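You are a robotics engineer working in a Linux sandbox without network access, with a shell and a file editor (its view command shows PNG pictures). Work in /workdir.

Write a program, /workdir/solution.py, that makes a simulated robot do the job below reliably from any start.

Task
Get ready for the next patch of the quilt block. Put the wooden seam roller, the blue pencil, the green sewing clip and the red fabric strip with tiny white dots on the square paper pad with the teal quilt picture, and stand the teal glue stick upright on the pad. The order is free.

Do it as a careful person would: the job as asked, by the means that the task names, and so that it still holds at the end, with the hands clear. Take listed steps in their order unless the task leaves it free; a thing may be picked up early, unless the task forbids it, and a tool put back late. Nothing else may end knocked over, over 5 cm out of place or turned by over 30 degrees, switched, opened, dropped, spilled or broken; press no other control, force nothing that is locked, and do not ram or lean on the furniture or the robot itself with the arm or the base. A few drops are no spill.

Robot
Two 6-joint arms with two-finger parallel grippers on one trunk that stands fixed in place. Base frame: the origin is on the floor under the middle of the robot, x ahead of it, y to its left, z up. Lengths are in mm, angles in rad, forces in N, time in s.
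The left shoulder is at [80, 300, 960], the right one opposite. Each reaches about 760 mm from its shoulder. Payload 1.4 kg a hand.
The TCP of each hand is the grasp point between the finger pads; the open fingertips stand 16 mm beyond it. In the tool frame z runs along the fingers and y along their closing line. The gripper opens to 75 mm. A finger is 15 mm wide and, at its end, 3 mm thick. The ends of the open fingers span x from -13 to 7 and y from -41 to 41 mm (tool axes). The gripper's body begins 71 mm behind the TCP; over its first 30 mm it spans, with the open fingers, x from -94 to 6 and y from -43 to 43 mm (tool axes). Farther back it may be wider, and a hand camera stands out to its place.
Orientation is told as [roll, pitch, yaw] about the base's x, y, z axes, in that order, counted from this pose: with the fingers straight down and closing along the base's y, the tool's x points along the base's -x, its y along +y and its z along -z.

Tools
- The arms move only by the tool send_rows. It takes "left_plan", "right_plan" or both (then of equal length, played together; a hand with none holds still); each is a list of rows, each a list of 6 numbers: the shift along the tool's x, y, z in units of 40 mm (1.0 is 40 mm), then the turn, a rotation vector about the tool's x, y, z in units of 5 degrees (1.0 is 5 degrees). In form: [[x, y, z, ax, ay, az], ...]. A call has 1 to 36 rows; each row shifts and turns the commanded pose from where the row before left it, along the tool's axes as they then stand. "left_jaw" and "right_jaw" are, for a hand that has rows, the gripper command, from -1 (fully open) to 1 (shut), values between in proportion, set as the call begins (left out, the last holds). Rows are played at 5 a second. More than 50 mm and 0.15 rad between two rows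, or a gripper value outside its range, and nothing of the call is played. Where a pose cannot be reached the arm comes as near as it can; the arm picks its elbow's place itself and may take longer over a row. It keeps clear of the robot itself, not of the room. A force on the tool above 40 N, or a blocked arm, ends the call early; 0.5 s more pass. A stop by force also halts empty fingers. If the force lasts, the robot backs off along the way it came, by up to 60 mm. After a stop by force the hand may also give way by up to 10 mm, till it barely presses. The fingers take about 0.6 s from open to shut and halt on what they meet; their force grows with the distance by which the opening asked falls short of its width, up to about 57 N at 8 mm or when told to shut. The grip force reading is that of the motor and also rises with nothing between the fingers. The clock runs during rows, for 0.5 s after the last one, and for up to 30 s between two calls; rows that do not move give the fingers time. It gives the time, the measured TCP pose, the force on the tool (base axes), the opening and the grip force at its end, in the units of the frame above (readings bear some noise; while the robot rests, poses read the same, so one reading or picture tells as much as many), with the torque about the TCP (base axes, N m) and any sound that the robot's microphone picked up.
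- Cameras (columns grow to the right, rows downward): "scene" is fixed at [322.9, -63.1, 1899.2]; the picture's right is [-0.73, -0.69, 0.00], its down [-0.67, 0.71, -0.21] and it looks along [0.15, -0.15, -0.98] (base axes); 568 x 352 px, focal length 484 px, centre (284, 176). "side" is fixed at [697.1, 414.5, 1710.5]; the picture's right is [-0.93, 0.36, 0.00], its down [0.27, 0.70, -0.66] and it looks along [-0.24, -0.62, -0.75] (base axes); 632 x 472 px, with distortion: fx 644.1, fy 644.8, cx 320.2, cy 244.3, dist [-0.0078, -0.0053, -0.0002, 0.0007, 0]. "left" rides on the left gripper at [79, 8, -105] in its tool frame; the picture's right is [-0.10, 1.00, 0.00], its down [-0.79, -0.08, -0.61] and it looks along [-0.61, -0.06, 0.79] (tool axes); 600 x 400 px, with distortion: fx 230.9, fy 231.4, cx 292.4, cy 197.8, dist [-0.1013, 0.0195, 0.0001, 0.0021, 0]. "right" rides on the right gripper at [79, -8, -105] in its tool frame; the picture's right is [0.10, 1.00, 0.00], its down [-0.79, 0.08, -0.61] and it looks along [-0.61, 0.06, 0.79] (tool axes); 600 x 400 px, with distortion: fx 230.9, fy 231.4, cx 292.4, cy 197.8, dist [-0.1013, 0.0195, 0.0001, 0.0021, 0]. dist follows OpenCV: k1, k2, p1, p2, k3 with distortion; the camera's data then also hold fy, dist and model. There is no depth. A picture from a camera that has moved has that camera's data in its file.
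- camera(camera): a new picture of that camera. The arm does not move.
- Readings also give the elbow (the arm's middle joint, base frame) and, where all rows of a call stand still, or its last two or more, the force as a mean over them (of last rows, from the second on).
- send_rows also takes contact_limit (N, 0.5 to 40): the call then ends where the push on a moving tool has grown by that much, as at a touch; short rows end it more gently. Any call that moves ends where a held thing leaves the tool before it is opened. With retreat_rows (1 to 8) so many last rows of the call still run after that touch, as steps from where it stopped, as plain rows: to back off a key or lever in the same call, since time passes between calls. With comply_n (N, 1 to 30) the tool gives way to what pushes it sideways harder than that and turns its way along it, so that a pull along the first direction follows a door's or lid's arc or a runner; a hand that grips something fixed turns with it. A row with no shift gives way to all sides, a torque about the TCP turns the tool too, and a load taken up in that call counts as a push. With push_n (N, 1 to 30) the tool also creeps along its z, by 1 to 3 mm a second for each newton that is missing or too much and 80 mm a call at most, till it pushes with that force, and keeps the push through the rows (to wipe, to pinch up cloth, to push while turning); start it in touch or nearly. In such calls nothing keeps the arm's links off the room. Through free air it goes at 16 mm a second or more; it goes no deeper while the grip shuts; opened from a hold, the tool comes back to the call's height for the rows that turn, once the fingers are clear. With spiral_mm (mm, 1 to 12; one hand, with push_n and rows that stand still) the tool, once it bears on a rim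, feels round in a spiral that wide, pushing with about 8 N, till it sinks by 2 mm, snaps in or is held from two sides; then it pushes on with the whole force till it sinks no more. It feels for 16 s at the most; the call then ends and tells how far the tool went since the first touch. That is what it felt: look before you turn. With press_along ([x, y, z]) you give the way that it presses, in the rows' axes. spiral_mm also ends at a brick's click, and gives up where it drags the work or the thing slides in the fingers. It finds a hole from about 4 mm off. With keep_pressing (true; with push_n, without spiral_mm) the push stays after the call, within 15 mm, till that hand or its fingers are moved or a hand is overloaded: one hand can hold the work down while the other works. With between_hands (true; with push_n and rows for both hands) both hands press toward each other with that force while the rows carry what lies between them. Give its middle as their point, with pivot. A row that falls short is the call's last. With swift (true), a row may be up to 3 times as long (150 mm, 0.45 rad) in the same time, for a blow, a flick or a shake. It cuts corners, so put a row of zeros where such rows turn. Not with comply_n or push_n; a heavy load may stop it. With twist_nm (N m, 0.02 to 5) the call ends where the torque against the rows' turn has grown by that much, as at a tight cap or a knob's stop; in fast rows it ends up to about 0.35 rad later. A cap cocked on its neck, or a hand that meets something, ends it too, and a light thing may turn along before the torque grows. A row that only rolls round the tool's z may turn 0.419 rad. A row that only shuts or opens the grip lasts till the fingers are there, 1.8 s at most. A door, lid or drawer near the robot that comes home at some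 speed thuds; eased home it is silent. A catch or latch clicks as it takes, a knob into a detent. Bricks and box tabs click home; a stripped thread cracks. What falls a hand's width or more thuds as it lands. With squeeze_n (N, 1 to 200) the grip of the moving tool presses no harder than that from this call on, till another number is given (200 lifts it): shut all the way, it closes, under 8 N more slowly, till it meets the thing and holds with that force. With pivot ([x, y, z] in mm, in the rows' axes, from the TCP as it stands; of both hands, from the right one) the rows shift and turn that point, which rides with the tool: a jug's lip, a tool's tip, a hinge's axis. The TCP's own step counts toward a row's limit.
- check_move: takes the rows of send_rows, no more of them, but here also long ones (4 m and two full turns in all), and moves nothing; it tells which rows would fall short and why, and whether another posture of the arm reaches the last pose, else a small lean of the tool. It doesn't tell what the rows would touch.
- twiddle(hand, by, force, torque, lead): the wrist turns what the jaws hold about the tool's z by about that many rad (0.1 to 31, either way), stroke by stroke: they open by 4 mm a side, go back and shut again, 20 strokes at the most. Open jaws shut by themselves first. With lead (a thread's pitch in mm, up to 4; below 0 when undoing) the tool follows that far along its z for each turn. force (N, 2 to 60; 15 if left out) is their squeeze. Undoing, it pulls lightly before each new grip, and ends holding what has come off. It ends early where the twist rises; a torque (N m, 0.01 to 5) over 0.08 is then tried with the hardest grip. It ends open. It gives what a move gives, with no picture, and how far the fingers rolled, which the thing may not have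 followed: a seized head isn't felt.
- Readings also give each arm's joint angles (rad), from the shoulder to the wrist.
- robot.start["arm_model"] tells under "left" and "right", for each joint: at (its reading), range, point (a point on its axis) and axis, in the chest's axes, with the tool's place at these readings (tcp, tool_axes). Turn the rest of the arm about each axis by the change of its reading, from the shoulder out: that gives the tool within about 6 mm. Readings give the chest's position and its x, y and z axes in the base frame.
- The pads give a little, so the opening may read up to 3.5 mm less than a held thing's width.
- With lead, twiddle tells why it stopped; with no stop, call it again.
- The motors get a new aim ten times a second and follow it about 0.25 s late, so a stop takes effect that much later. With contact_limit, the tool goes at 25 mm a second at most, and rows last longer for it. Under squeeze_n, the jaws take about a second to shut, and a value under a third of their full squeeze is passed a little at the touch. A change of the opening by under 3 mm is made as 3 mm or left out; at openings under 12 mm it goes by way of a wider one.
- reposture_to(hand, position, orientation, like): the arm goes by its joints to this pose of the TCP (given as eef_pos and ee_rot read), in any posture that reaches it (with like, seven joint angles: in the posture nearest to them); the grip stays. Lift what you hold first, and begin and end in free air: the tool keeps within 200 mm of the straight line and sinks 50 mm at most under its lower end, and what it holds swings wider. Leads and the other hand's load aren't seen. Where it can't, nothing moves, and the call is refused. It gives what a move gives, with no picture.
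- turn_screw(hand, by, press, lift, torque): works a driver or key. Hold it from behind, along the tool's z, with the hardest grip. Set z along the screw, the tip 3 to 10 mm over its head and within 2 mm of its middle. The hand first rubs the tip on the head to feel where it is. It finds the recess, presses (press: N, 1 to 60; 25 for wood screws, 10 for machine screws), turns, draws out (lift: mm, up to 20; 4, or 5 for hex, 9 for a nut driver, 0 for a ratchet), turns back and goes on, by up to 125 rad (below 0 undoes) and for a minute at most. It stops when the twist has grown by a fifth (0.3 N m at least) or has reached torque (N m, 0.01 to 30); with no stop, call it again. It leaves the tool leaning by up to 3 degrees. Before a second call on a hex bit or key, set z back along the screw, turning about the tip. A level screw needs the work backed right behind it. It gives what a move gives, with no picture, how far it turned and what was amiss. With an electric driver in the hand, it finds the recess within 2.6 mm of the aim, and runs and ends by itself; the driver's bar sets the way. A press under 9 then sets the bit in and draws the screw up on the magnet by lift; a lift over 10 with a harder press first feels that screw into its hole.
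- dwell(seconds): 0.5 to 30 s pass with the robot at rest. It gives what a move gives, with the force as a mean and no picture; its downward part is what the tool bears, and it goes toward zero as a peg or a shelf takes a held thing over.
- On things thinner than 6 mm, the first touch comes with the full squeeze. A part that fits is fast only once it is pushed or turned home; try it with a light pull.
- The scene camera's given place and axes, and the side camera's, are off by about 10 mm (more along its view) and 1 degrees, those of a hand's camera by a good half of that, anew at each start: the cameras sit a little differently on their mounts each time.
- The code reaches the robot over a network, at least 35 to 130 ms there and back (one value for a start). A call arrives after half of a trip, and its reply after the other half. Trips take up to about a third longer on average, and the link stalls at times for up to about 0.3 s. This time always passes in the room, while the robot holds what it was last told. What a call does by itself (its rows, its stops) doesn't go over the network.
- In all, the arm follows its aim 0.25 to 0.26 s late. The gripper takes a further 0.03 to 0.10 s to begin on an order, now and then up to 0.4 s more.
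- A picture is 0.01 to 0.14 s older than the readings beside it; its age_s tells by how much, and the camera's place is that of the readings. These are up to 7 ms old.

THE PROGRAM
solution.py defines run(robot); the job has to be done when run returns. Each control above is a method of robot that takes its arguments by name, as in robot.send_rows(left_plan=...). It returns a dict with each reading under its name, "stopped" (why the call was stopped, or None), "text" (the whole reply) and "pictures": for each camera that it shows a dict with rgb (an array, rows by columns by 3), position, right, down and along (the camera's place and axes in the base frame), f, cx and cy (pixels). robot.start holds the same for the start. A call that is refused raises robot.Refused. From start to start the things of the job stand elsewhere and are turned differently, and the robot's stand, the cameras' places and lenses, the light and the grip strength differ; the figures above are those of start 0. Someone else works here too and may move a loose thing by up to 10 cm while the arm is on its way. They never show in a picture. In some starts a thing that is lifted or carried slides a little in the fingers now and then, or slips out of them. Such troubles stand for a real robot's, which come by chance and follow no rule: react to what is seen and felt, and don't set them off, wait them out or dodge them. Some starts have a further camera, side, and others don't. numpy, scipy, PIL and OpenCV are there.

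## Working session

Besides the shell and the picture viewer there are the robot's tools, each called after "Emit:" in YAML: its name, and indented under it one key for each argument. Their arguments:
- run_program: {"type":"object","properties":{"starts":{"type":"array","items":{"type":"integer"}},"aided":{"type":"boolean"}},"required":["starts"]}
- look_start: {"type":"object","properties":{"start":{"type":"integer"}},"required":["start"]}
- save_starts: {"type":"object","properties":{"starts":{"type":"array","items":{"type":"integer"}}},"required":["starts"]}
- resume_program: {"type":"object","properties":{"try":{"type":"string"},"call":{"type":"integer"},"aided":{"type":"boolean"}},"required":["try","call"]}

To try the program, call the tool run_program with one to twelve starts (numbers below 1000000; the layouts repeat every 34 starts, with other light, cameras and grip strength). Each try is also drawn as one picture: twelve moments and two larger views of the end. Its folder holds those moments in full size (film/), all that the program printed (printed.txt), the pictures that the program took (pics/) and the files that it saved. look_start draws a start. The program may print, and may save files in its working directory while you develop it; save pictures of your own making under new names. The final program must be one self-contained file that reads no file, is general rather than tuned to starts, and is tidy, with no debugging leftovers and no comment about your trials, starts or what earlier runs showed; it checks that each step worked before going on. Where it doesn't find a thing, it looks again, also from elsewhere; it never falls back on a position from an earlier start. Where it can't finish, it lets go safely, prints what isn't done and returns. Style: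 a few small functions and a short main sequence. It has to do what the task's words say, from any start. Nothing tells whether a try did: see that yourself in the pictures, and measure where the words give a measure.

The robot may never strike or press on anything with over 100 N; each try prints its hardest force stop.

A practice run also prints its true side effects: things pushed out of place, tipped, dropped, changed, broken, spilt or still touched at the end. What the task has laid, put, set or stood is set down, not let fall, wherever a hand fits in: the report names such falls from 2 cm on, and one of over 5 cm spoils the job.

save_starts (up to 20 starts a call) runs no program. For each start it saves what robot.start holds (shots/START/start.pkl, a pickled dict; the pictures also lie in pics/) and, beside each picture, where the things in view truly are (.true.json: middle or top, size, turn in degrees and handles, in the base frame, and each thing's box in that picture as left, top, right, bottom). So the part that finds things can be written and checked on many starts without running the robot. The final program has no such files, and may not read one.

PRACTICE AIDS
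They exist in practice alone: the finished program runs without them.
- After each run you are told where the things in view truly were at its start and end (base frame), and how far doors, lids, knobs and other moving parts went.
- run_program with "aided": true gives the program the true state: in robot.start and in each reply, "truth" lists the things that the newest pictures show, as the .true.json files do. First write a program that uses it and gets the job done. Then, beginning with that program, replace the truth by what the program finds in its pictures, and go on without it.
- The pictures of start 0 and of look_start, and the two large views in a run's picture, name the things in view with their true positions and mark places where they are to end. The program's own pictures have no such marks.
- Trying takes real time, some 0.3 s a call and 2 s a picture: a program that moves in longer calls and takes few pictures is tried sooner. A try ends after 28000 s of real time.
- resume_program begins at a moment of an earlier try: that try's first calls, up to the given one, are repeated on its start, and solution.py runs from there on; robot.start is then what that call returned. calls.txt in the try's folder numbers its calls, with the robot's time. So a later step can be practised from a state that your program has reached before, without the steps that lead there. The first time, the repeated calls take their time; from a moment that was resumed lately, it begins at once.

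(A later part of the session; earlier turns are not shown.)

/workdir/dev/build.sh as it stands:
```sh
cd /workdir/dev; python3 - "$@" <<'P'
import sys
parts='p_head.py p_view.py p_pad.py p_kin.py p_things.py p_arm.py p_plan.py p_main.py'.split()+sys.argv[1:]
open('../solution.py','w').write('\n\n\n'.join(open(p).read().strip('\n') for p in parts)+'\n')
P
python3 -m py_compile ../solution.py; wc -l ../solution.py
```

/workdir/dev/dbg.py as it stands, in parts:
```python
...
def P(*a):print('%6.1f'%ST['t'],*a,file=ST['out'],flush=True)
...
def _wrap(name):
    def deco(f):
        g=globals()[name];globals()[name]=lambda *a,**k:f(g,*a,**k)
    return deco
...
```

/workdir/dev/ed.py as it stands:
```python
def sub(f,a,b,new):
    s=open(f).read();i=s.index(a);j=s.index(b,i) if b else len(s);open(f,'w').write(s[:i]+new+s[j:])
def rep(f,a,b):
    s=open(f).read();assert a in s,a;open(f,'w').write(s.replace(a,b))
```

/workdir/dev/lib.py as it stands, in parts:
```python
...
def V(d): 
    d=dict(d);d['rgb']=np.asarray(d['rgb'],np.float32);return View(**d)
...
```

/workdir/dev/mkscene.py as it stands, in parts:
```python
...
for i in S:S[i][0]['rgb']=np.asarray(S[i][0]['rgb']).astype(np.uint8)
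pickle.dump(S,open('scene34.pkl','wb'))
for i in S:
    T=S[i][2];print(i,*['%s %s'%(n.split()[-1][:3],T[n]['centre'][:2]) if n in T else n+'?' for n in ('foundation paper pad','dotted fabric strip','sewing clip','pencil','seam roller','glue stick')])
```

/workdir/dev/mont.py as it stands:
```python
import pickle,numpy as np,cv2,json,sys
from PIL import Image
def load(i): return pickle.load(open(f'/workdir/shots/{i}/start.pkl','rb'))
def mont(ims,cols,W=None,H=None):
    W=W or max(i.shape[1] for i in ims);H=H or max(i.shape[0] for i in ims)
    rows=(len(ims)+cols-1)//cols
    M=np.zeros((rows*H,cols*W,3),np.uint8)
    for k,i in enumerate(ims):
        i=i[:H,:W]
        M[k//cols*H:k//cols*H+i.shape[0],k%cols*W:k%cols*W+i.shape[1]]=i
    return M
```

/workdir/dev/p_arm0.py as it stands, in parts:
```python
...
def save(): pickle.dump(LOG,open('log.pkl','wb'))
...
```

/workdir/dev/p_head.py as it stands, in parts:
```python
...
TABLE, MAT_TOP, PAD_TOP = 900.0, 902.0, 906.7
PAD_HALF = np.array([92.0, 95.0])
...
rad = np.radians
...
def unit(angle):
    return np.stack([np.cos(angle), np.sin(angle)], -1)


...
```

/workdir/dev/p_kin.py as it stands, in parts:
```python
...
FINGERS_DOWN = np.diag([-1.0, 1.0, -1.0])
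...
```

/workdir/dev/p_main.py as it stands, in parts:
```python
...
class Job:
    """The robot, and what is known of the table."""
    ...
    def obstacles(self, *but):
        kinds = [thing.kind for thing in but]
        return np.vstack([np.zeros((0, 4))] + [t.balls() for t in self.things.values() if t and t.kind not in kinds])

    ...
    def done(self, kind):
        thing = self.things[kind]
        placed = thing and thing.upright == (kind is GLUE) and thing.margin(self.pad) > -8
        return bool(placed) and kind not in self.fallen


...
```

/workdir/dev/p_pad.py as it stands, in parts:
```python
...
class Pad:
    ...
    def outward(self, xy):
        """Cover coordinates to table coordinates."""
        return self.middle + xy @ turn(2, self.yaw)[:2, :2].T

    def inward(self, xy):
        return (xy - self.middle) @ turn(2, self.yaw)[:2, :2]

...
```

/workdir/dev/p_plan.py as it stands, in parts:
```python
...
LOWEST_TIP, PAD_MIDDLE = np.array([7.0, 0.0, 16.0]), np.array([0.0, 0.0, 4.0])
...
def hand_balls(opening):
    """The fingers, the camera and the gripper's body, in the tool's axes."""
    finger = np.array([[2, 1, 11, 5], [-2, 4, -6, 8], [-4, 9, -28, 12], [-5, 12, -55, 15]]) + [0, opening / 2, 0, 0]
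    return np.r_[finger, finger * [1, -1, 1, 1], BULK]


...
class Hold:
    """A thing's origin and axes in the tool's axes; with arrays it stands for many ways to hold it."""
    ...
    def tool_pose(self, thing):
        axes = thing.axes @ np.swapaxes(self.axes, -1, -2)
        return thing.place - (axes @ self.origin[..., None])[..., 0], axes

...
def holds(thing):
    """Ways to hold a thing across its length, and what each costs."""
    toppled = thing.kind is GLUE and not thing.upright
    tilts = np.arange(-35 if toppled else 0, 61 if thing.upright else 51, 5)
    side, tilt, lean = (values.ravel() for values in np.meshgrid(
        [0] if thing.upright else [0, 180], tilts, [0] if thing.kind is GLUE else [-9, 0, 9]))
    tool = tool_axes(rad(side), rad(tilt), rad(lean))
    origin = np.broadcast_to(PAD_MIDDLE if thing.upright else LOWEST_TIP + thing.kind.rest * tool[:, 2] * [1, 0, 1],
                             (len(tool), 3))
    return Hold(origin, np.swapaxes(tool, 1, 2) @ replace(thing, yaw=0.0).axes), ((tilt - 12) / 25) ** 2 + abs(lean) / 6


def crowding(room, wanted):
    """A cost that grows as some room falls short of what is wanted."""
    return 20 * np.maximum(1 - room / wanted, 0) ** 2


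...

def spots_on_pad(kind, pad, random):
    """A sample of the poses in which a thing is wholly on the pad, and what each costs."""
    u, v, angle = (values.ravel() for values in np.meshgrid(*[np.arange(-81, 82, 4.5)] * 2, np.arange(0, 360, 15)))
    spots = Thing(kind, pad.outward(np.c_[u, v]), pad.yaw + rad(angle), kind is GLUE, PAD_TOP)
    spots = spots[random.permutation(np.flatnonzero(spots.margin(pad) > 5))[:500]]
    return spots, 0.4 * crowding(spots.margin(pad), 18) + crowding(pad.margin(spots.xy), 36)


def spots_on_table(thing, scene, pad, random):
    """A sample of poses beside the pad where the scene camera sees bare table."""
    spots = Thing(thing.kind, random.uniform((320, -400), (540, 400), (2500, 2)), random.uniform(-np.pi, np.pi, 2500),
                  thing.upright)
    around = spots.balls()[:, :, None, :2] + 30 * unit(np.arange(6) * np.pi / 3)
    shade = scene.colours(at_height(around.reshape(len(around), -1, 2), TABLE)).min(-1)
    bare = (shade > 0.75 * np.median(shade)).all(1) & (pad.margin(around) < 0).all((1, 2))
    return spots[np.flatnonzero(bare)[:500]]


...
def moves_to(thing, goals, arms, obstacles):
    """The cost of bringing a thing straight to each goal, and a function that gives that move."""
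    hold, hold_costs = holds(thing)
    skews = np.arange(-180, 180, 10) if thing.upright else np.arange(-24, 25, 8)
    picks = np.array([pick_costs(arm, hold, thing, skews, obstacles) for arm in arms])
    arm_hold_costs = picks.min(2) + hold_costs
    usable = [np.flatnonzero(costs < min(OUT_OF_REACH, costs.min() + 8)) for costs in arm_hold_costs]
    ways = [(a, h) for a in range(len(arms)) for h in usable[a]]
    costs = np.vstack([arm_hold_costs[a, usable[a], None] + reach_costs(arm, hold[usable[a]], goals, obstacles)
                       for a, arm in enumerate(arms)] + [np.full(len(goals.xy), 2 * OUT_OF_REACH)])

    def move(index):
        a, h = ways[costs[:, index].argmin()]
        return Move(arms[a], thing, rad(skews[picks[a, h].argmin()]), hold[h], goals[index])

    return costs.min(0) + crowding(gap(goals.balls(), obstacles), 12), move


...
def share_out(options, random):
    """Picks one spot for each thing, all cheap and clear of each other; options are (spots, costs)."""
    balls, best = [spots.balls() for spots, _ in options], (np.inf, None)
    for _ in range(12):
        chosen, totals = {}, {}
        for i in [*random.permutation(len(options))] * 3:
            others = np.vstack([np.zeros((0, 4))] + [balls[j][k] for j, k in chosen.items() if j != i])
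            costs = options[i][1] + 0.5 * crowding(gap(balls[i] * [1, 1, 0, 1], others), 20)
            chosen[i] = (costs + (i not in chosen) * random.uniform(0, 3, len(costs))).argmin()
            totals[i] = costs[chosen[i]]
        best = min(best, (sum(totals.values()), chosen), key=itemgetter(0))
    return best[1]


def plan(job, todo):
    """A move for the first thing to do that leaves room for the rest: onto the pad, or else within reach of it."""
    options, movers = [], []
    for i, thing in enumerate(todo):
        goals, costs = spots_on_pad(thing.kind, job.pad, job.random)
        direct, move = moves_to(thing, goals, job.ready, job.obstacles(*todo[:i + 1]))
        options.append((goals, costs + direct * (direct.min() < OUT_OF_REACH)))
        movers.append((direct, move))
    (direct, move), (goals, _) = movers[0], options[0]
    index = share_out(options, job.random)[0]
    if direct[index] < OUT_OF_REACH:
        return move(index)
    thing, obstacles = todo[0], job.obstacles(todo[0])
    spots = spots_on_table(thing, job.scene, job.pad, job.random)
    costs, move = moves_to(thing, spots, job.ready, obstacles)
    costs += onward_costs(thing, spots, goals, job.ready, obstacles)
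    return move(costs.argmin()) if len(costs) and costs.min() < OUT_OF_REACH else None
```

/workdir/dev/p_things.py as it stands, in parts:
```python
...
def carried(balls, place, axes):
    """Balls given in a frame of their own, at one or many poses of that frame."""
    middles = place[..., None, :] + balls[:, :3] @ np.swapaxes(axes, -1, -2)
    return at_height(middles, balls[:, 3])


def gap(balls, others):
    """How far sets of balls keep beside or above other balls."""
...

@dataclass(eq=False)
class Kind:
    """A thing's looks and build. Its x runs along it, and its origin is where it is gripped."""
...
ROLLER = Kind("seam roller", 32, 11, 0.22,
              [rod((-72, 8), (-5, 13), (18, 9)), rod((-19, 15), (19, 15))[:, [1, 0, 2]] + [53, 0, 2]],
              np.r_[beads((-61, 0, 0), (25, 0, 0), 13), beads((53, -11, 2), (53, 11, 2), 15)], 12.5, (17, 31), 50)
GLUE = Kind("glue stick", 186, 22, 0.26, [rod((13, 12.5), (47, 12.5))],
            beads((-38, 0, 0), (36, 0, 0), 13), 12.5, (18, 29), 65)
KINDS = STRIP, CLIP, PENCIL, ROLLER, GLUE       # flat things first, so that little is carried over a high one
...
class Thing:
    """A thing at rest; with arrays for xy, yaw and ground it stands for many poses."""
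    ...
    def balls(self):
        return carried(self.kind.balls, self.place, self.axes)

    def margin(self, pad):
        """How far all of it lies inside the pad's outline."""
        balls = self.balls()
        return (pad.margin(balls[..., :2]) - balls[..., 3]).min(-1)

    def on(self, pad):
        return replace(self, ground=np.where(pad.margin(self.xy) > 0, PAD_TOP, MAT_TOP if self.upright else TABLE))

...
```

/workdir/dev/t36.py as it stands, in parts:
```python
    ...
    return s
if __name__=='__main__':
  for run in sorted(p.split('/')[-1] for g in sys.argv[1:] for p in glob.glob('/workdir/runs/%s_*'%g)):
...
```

```bash
cd /workdir/dev; export OMP_NUM_THREADS=1 OPENBLAS_NUM_THREADS=1; cp p_plan.py p_plan_v1.py; python3 - <<'P'
from ed import *
rep('p_plan.py','''    tilts = np.arange(-35 if toppled else 0, 61 if thing.upright else 51, 5)
''','''    tilts = np.arange(-35 if toppled else 0, 71 if thing.upright else 51, 5)
''')
sub('p_plan.py','    origin = np.broadcast_to(PAD_MIDDLE','    return Hold(origin, np.swap','''    if thing.upright:                           # a steep tilt reaches far, but needs height for the camera below it
        origin = PAD_MIDDLE - 2 * np.maximum(tilt - 60, 0)[:, None] * tool[:, 2]
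    else:
        origin = LOWEST_TIP + thing.kind.rest * tool[:, 2] * [1, 0, 1]
''')
P
cat > tplan2.py <<'P'
from lib import *
S=pickle.load(open('scene34.pkl','rb'))
S[28][2]['sewing clip']=dict(centre=[413,-203,904],yaw=20)
NAMES={'fabric strip':'dotted fabric strip'}
class R: pass
def mkjob(i,seed=0):
    r=R();r.start=load(i);job=Job(r);job.random=np.random.default_rng(seed);rng=np.random.default_rng(seed*100+i)
    v,pad,T=S[i];job.scene=V(v);job.pad=pad=Pad(**pad)
    tp=T['foundation paper pad'];tp=Pad(np.array(tp['centre'][:2]),rad(tp['yaw']))
    job.ready=job.arms
    for a in job.arms:
        a.errors[6:8]=pad.middle-tp.middle+(rng.normal(0,10,2) if seed else 0)
        if seed:a.errors[:6]=rad(rng.normal(0,[.4,.3,.8,2.5,.8,1.5]))
    for k in KINDS:
        t=T[NAMES.get(k.name,k.name)];xy=pad.outward(tp.inward(np.array(t['centre'][:2])));y=rad(t.get('yaw',-6))+pad.yaw-tp.yaw
        job.things[k]=Thing(k,xy+(k is ROLLER)*10*unit(y),y,k is GLUE).on(pad)
    return job,rng
def draw(job):
    im=np.full((260,260,3),255,np.uint8);P=lambda xy:tuple(np.round((job.pad.middle-xy)[::-1]+130).astype(int))
    cv2.polylines(im,[np.array([P(job.pad.outward(PAD_HALF*s)) for s in([1,1],[1,-1],[-1,-1],[-1,1])])],True,(0,0,0))
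    for t,c in zip(job.things.values(),((255,0,0),(0,180,0),(0,0,255),(200,130,50),(0,150,150))):
        for b in t.balls():cv2.circle(im,P(b[:2]),int(b[3]),c,-1)
    return im
def simulate(job,rng,noise=0):
    s='';worst=dict(side=99,hand=99,pick=99,margin=99,n=0,tilt=0,noplan=0)
    for _ in range(9):
        todo=[job.things[k] for k in KINDS if not job.done(k)]
        if not todo:break
        m=plan(job,todo)
        if not m:s+=' NOPLAN '+todo[0].kind.name;worst['noplan']=1;break
        a=Rotation.from_matrix(m.hold.tool_pose(m.thing)[1]@FINGERS_DOWN).as_euler('ZYX',degrees=True)
        ob=job.obstacles(m.thing);hb=hand_balls(m.thing.kind.opening)
        g=gap(carried(hb,*m.hold.tool_pose(m.goal)),ob);gp=gap(carried(hb,*m.hold.tool_pose(replace(m.thing,yaw=m.thing.yaw+m.skew))),ob)
        side=gap(m.goal.balls()*[1,1,0,1],ob)
        s+=' | %s %s t%2.0f m%3.0f s%3.0f g%3.0f p%3.0f'%(m.thing.kind.name.split()[-1][:3],m.arm.side[0],-a[1],m.goal.margin(job.pad),min(side,99),min(g,99),min(gp,99))
        for k,v in (('side',side),('hand',g),('pick',gp)):worst[k]=min(worst[k],v)
        worst['n']+=1;worst['tilt']=max(worst['tilt'],-a[1])
        if m.goal.margin(job.pad)>0:worst['margin']=min(worst['margin'],m.goal.margin(job.pad))
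        job.things[m.thing.kind]=replace(m.goal,xy=m.goal.xy+rng.normal(0,noise,2),yaw=m.goal.yaw+rad(rng.normal(0,noise)))
    return s,worst
if __name__=='__main__':
    ims=[];W=[]
    seeds=eval(sys.argv[1]);lay=eval(sys.argv[2]) if len(sys.argv)>2 else range(34)
    for seed in seeds:
      for i in lay:
        job,rng=mkjob(i,seed);t0=time.time();s,w=simulate(job,rng,3 if seed else 0);w['t']=time.time()-t0;W.append(w)
        if w['side']<6 or w['hand']<3 or w['pick']<3 or w['noplan'] or w['n']>5 or len(sys.argv)>2:print(seed,'%2d'%i,s,'%.1fs'%w['t'],flush=True);ims.append(draw(job))
    for k in W[0]:print(k,np.percentile([w[k] for w in W],[0,5,25,50,95,100]))
    if ims:Image.fromarray(mont(ims[:28],7)).save('z%s.png'%seeds[0])
P
(timeout 560 python3 tplan2.py "[1,2]" > o1.txt &  timeout 560 python3 tplan2.py "[3,4]" > o2.txt; wait); cat o1.txt o2.txt
```

```text
1  0  | str r t30 m 18 s 53 g 26 p 41 | cli r t15 m 23 s 19 g 18 p 90 | pen r t20 m  9 s 26 g 23 p 99 | rol r t30 m 19 s-12 g  9 p 35 | sti r t50 m 23 s 14 g 13 p  9 1.3s
1  8  | str r t25 m 18 s 39 g 19 p 58 | cli r t20 m 74 s 13 g 15 p 99 | pen r t10 m  7 s 34 g 16 p 99 | rol l t30 m  8 s  3 g  9 p 79 | sti r t45 m 59 s 12 g 26 p 36 1.3s
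1 12  | str r t20 m 21 s 79 g 46 p 38 | cli r t20 m 21 s 21 g  6 p 99 | pen r t15 m  7 s 29 g  8 p 99 | rol l t25 m  9 s  2 g  6 p 90 | sti r t45 m 34 s 12 g  9 p 17 1.3s
1 16  | str r t25 m 10 s 99 g 78 p 48 | cli r t20 m 28 s 21 g  7 p 48 | pen r t35 m  9 s 16 g 19 p 95 | rol l t40 m  7 s  5 g  5 p 50 | sti r t50 m 25 s 13 g 17 p  9 1.2s
1 31  | str r t40 m 24 s 99 g 99 p 18 | cli r t30 m 19 s 14 g 15 p 40 | pen l t45 m 12 s 13 g  4 p 99 | rol l t25 m 12 s 13 g  1 p 47 | sti l t45 m 16 s  9 g 22 p 44 1.2s
2  0  | str r t30 m 18 s 46 g 19 p 41 | cli r t20 m 32 s 62 g 43 p 94 | pen r t15 m 11 s  5 g  6 p 90 | rol r t35 m  8 s 17 g 15 p 38 | sti r t55 m 14 s 14 g 29 p 12 1.2s
2  5  | str r t30 m 24 s 99 g 99 p 31 | cli r t10 m 25 s 60 g 33 p 75 | pen r t35 m  6 s 14 g  6 p 99 | rol l t45 m 11 s 18 g  1 p 99 | sti r t50 m 29 s 13 g  9 p  7 1.2s
2 12  | str r t25 m 10 s 89 g 68 p 46 | cli r t10 m 21 s 90 g 64 p 94 | pen r t15 m  9 s  8 g 27 p 99 | rol r t20 m  8 s  7 g  1 p 84 | sti r t45 m 37 s 33 g 28 p 37 1.2s
2 16  | str r t25 m 19 s 87 g 55 p 48 | cli r t25 m 28 s 17 g 15 p 45 | pen r t40 m  8 s 24 g 12 p 99 | rol l t35 m  8 s  4 g  8 p 45 | sti r t50 m 23 s 17 g 14 p 24 1.3s
2 18  | str r t30 m 13 s 99 g 99 p 21 | cli r t25 m 17 s 69 g 45 p 44 | pen r t40 m  7 s 26 g 22 p 99 | rol l t25 m  8 s  3 g  5 p 98 | sti r t55 m 28 s  9 g 14 p 15 1.1s
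2 21  | str r t25 m 20 s 93 g 79 p 35 | cli r t15 m 73 s 13 g 13 p 82 | pen r t15 m  9 s 39 g 22 p 99 | rol l t35 m 10 s  1 g  0 p 99 | sti r t50 m 43 s 13 g 21 p 25 1.3s
2 26  | str r t20 m 24 s 99 g 82 p 25 | cli r t25 m 23 s 12 g 12 p 22 | pen r t25 m  9 s 38 g 38 p 99 | rol l t30 m  9 s  7 g  3 p 93 | sti r t45 m 25 s 12 g 24 p 22 1.2s
2 28  | str r t35 m 18 s 66 g 79 p 27 | cli r t20 m 24 s 24 g 14 p 16 | pen r t35 m  9 s 18 g 16 p 99 | rol l t30 m 19 s-15 g 12 p 99 | sti r t60 m 25 s 13 g  9 p 29 1.1s
2 30  | str r t20 m 14 s 99 g 93 p 75 | cli r t20 m 20 s 16 g 18 p 86 | pen r t15 m 11 s 11 g  8 p 99 | rol l t35 m 14 s -3 g  1 p 99 | sti r t45 m 25 s 16 g 26 p 22 1.1s
side [-15.25   1.23   7.58  10.25  13.39  14.13]
hand [ 0.45  1.2   5.74  7.56 12.96 20.52]
pick [ 7.18  7.63 11.74 20.37 37.52 46.31]
margin [ 5.    6.    7.    8.54 11.79 12.21]
n [5. 5. 5. 5. 5. 5.]
tilt [35. 40. 40. 45. 55. 60.]
noplan [0. 0. 0. 0. 0. 0.]
t [1.04 1.11 1.16 1.22 1.35 1.4 ]
3  0  | str r t30 m 28 s 63 g 46 p 41 | cli r t15 m 14 s  9 g 16 p 90 | pen r t25 m 12 s 10 g  6 p 99 | rol r t30 m  7 s  6 g  3 p 31 | sti r t55 m 16 s 13 g 23 p 14 1.3s
3  5  | str r t25 m 17 s 99 g 94 p 28 | cli r t25 m 44 s 16 g 18 p 94 | pen r t40 m  9 s  7 g 19 p 99 | rol l t30 m 12 s  4 g  5 p 99 | sti r t50 m 25 s 14 g 28 p 12 1.2s
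3 33  | str r t40 m 21 s 99 g 99 p 21 | cli r t40 m 18 s 57 g 25 p 18 | pen r t35 m  7 s  6 g 10 p 99 | rol l t25 m 10 s 15 g  8 p 99 | sti l t45 m 20 s 15 g 26 p 21 1.1s
4 11  | str r t20 m 14 s 95 g 72 p 36 | cli r t25 m 64 s 18 g  9 p 97 | pen r t30 m  6 s 19 g  8 p 99 | rol l t-0 m  8 s  9 g  3 p 64 | sti r t50 m 50 s 12 g 27 p 25 1.1s
4 18  | str r t30 m 12 s 99 g 49 p 21 | cli r t25 m 26 s 42 g 22 p 43 | pen r t40 m  9 s 11 g 15 p 99 | rol l t20 m 10 s -0 g  1 p 99 | sti r t55 m 68 s 15 g 19 p 14 1.1s
side [-0.43  6.37  8.31 10.53 14.59 17.13]
hand [ 1.48  3.44  6.59  7.37 11.72 13.94]
pick [ 7.18  7.74 13.04 18.41 37.52 48.23]
margin [ 5.08  6.    6.36  7.5  11.69 12.49]
n [5. 5. 5. 5. 5. 5.]
tilt [35.   40.   45.   45.   58.25 60.  ]
noplan [0. 0. 0. 0. 0. 0.]
t [1.01 1.09 1.17 1.22 1.37 1.47]
```

View /workdir/dev/z1.png

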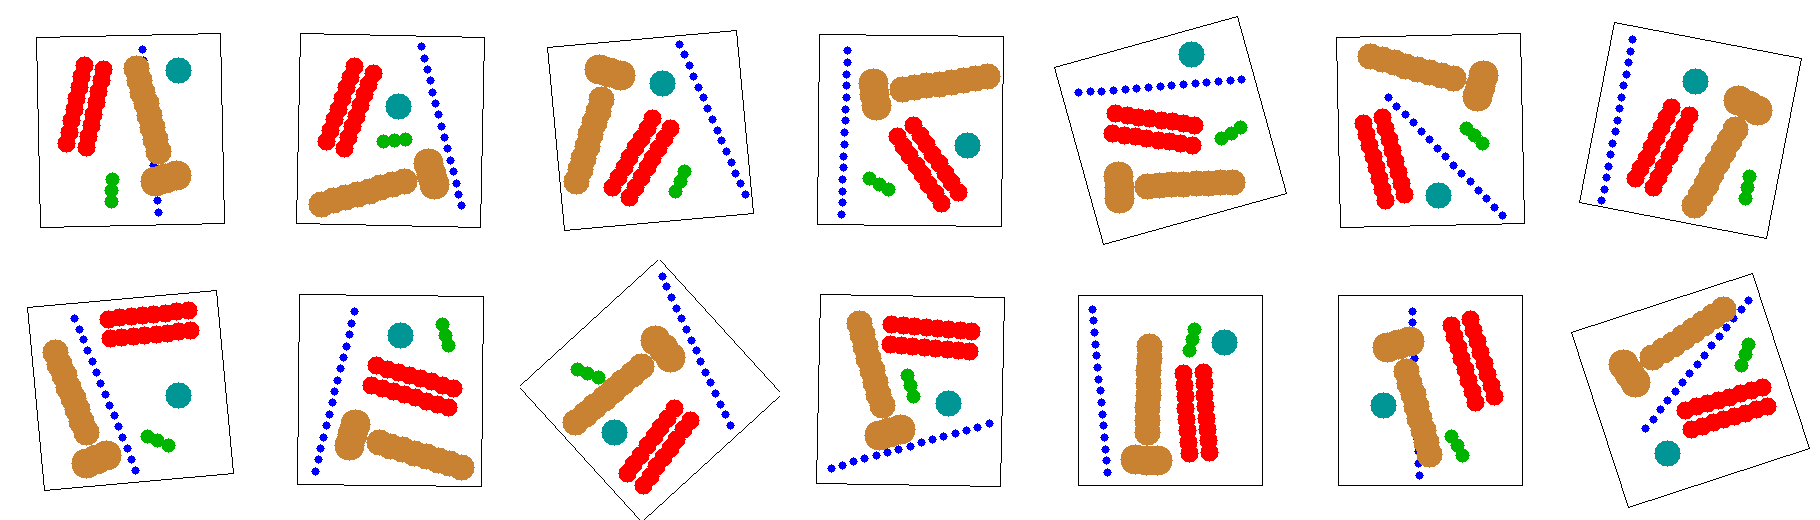

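```bash
cd /workdir/dev; export OMP_NUM_THREADS=1 OPENBLAS_NUM_THREADS=1; python3 - <<'P'
from ed import *
sub('p_plan.py','def spots_on_pad','def spots_on_table','''def spots_on_pad(kind, pad, obstacles, random):
    """A sample of the poses in which a thing is wholly on the pad, the free ones first, and what each costs."""
    u, v, angle = (values.ravel() for values in np.meshgrid(*[np.arange(-81, 82, 4.5)] * 2, np.arange(0, 360, 15)))
    spots = Thing(kind, pad.outward(np.c_[u, v]), pad.yaw + rad(angle), kind is GLUE, PAD_TOP)
    spots = spots[random.permutation(np.flatnonzero(spots.margin(pad) > 3))[:6000]]
    spots = spots[np.argsort(-np.minimum(side_gap(spots.balls(), obstacles), 8), kind="stable")[:700]]
    return spots, 0.4 * crowding(spots.margin(pad), 18) + crowding(pad.margin(spots.xy), 36)


''')
rep('p_plan.py','crowding(gap(goals.balls(), obstacles), 12)','crowding(side_gap(goals.balls(), obstacles), 12)')
rep('p_plan.py','crowding(gap(balls[i] * [1, 1, 0, 1], others), 20)','crowding(side_gap(balls[i], others), 20)')
rep('p_plan.py','''        goals, costs = spots_on_pad(thing.kind, job.pad, job.random)
        direct, move = moves_to(thing, goals, job.ready, job.obstacles(*todo[:i + 1]))
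''','''        obstacles = job.obstacles(*todo[:i + 1])
        goals, costs = spots_on_pad(thing.kind, job.pad, obstacles, job.random)
        direct, move = moves_to(thing, goals, job.ready, obstacles)
''')
rep('p_things.py','''@dataclass(eq=False)
class Kind:''','''def side_gap(balls, others):
    """How far sets of balls keep beside other balls, seen from above."""
    return gap(balls * [1, 1, 0, 1], others)


@dataclass(eq=False)
class Kind:''')
P
(timeout 560 python3 tplan2.py "[1,2,5]" > o1.txt &  timeout 560 python3 tplan2.py "[3,4,6]" > o2.txt; wait); cat o1.txt o2.txt
```

```text
side [ 8.58  9.72 10.75 11.62 13.42 15.19]
hand [ 5.14  5.69  6.24  7.34 10.84 24.27]
pick [ 7.18  7.74 13.61 21.01 37.79 37.79]
margin [ 3.    6.    7.5   8.79 11.79 16.  ]
n [5. 5. 5. 5. 5. 5.]
tilt [35.   40.   41.25 45.   55.   60.  ]
noplan [0. 0. 0. 0. 0. 0.]
t [1.38 1.48 1.61 1.71 1.89 2.1 ]
side [ 7.89  9.18 10.23 11.16 13.64 14.75]
hand [ 3.97  6.05  6.25  7.41  9.19 11.21]
pick [ 7.18  7.74 12.93 19.74 37.79 48.23]
margin [ 3.1   4.71  7.5   9.   13.95 16.  ]
n [5. 5. 5. 5. 5. 5.]
tilt [35. 40. 45. 45. 55. 65.]
noplan [0. 0. 0. 0. 0. 0.]
t [1.3  1.5  1.62 1.72 2.01 2.21]
```

```bash
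cd /workdir/dev; export OMP_NUM_THREADS=1 OPENBLAS_NUM_THREADS=1; sed -i 's/spots.margin(pad) > 3))\[:6000\]/spots.margin(pad) > 5))[:6000]/' p_plan.py; (timeout 560 python3 tplan2.py "[1,2,5,7]" > o1.txt &  timeout 560 python3 tplan2.py "[3,4,6,8]" > o2.txt; wait); cat o1.txt o2.txt
```

```text
side [ 6.37  9.23 10.38 11.45 13.22 15.34]
hand [ 4.75  5.57  6.64  7.55  9.57 13.14]
pick [ 7.1   7.56 13.04 18.86 37.79 48.52]
margin [ 5.86  6.    7.71  8.79 13.24 16.  ]
n [5. 5. 5. 5. 5. 5.]
tilt [35. 40. 45. 45. 55. 60.]
noplan [0. 0. 0. 0. 0. 0.]
t [1.31 1.44 1.56 1.69 1.9  2.01]
side [ 6.25  8.85 10.61 11.43 13.41 14.93]
hand [ 4.05  6.05  6.7   7.58 10.73 13.47]
pick [ 7.18  7.74 13.5  20.57 37.97 48.23]
margin [ 5.86  6.    7.66  9.   13.54 16.  ]
n [5. 5. 5. 5. 5. 5.]
tilt [35. 40. 45. 45. 55. 60.]
noplan [0. 0. 0. 0. 0. 0.]
t [1.32 1.43 1.6  1.7  1.95 2.17]
```

```bash
cd /workdir/dev; export OMP_NUM_THREADS=1 OPENBLAS_NUM_THREADS=1; cat > t40.py <<'P'
from tplan2 import *
# layouts at the edge of reach with the shoulders further back
for i in 28,32:
  for back in 0,15,25,35,45,55:
    job,rng=mkjob(i,0)
    for a in job.arms:a.errors[6]-=back
    s,w=simulate(job,rng);print(i,back,s)
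P
python3 t40.py
```

```text
28 0  | str r t35 m 19 s 68 g 84 p 27 | cli r t30 m 28 s 16 g 22 p 16 | pen r t40 m 12 s 13 g 12 p 99 | rol l t35 m 17 s 18 g  9 p 99 | sti r t60 m 25 s 16 g 29 p 19
28 15  | str r t35 m 19 s 68 g 84 p 27 | cli r t30 m 28 s 16 g 22 p 16 | pen r t35 m 12 s 13 g  8 p 99 | rol l t40 m 17 s 18 g  9 p 99 | sti r t65 m 25 s 16 g 39 p 18
28 25  | str r t40 m 28 s 78 g 75 p 23 | cli r t25 m 23 s 14 g 16 p 16 | pen r t30 m 12 s 15 g 11 p 99 | rol l t35 m  8 s 14 g  6 p 99 | sti r t65 m 23 s 15 g 17 p 19
28 35  | str r t40 m 10 s 54 g 82 p 23 | cli r t25 m 25 s 20 g 20 p 16 | pen r t40 m 12 s 19 g 15 p 99 | rol l t40 m 17 s 18 g  9 p 99 | sti r t70 m 23 s 16 g 35 p  8
28 45  | str r t40 m 22 s 99 g 99 p 14 | cli r t25 m 15 s 16 g 10 p 16 | pen r t35 m  8 s 16 g  7 p 99 | rol l t40 m 12 s 18 g  9 p 99 | sti r t70 m 24 s 18 g 31 p 14
28 55  | str r t40 m 24 s 86 g 99 p 14 | cli r t40 m 46 s 10 g  7 p 14 | pen r t40 m  9 s 17 g  7 p 99 | rol l t40 m  8 s 17 g  6 p 99 | sti r t70 m 24 s 20 g 25 p 18
32 0  | str r t40 m 10 s 34 g 31 p 14 | cli l t40 m 23 s 15 g 26 p 10 | pen r t40 m 20 s 12 g 16 p 94 | rol l t20 m 14 s 11 g  8 p 99 | sti l t55 m 24 s 20 g 30 p 15
32 15  | str r t40 m 10 s 34 g 20 p 16 | cli l t40 m 28 s 19 g 29 p  9 | pen r t40 m 12 s 30 g 16 p 94 | rol l t20 m 16 s 12 g  8 p 99 | sti l t60 m 46 s 13 g 29 p  5
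32 25  | str r t40 m 27 s 99 g 88 p 16 | cli l t40 m 19 s 19 g 16 p  9 | pen r t40 m 12 s 29 g 11 p 99 | rol l t20 m  9 s 11 g  6 p 99 | sti l t70 m 19 s 12 g 12 p  4
32 35  | str r t45 m 27 s 99 g 98 p 12 | cli l t40 m 19 s 19 g 16 p  9 | pen r t40 m 12 s 29 g 11 p 99 | rol l t25 m  8 s 12 g  6 p 99 | sti l t70 m 19 s 12 g 10 p  4
32 45  | str r t45 m 10 s 34 g 21 p 14 | cli l t45 m 28 s 19 g 30 p  8 | pen r t45 m 15 s 12 g 15 p 99 | rol l t30 m 12 s 11 g  8 p 99 | sti l t70 m 46 s 15 g 23 p  9
32 55  | str r t45 m 27 s 99 g 98 p 12 | cli l t45 m 37 s 18 g  6 p 12 | pen r t45 m  9 s  9 g 17 p 99 | rol l t30 m 12 s 17 g  6 p 99 | sti l t70 m 23 s 16 g 17 p  1
```

```bash
cd /workdir/dev; cat > f5.py <<'P'
@_wrap('holds')
def _(g,thing):
    h,c=g(thing)
    if thing.upright and ST['job'].robot.start['pictures']['scene']['f']*1000%2<1:c=c+30*(np.arange(len(c))<len(c)-1)
    return h,c
P
sh build.sh dbg.py f5.py
```

```text
1296 ../solution.py
```

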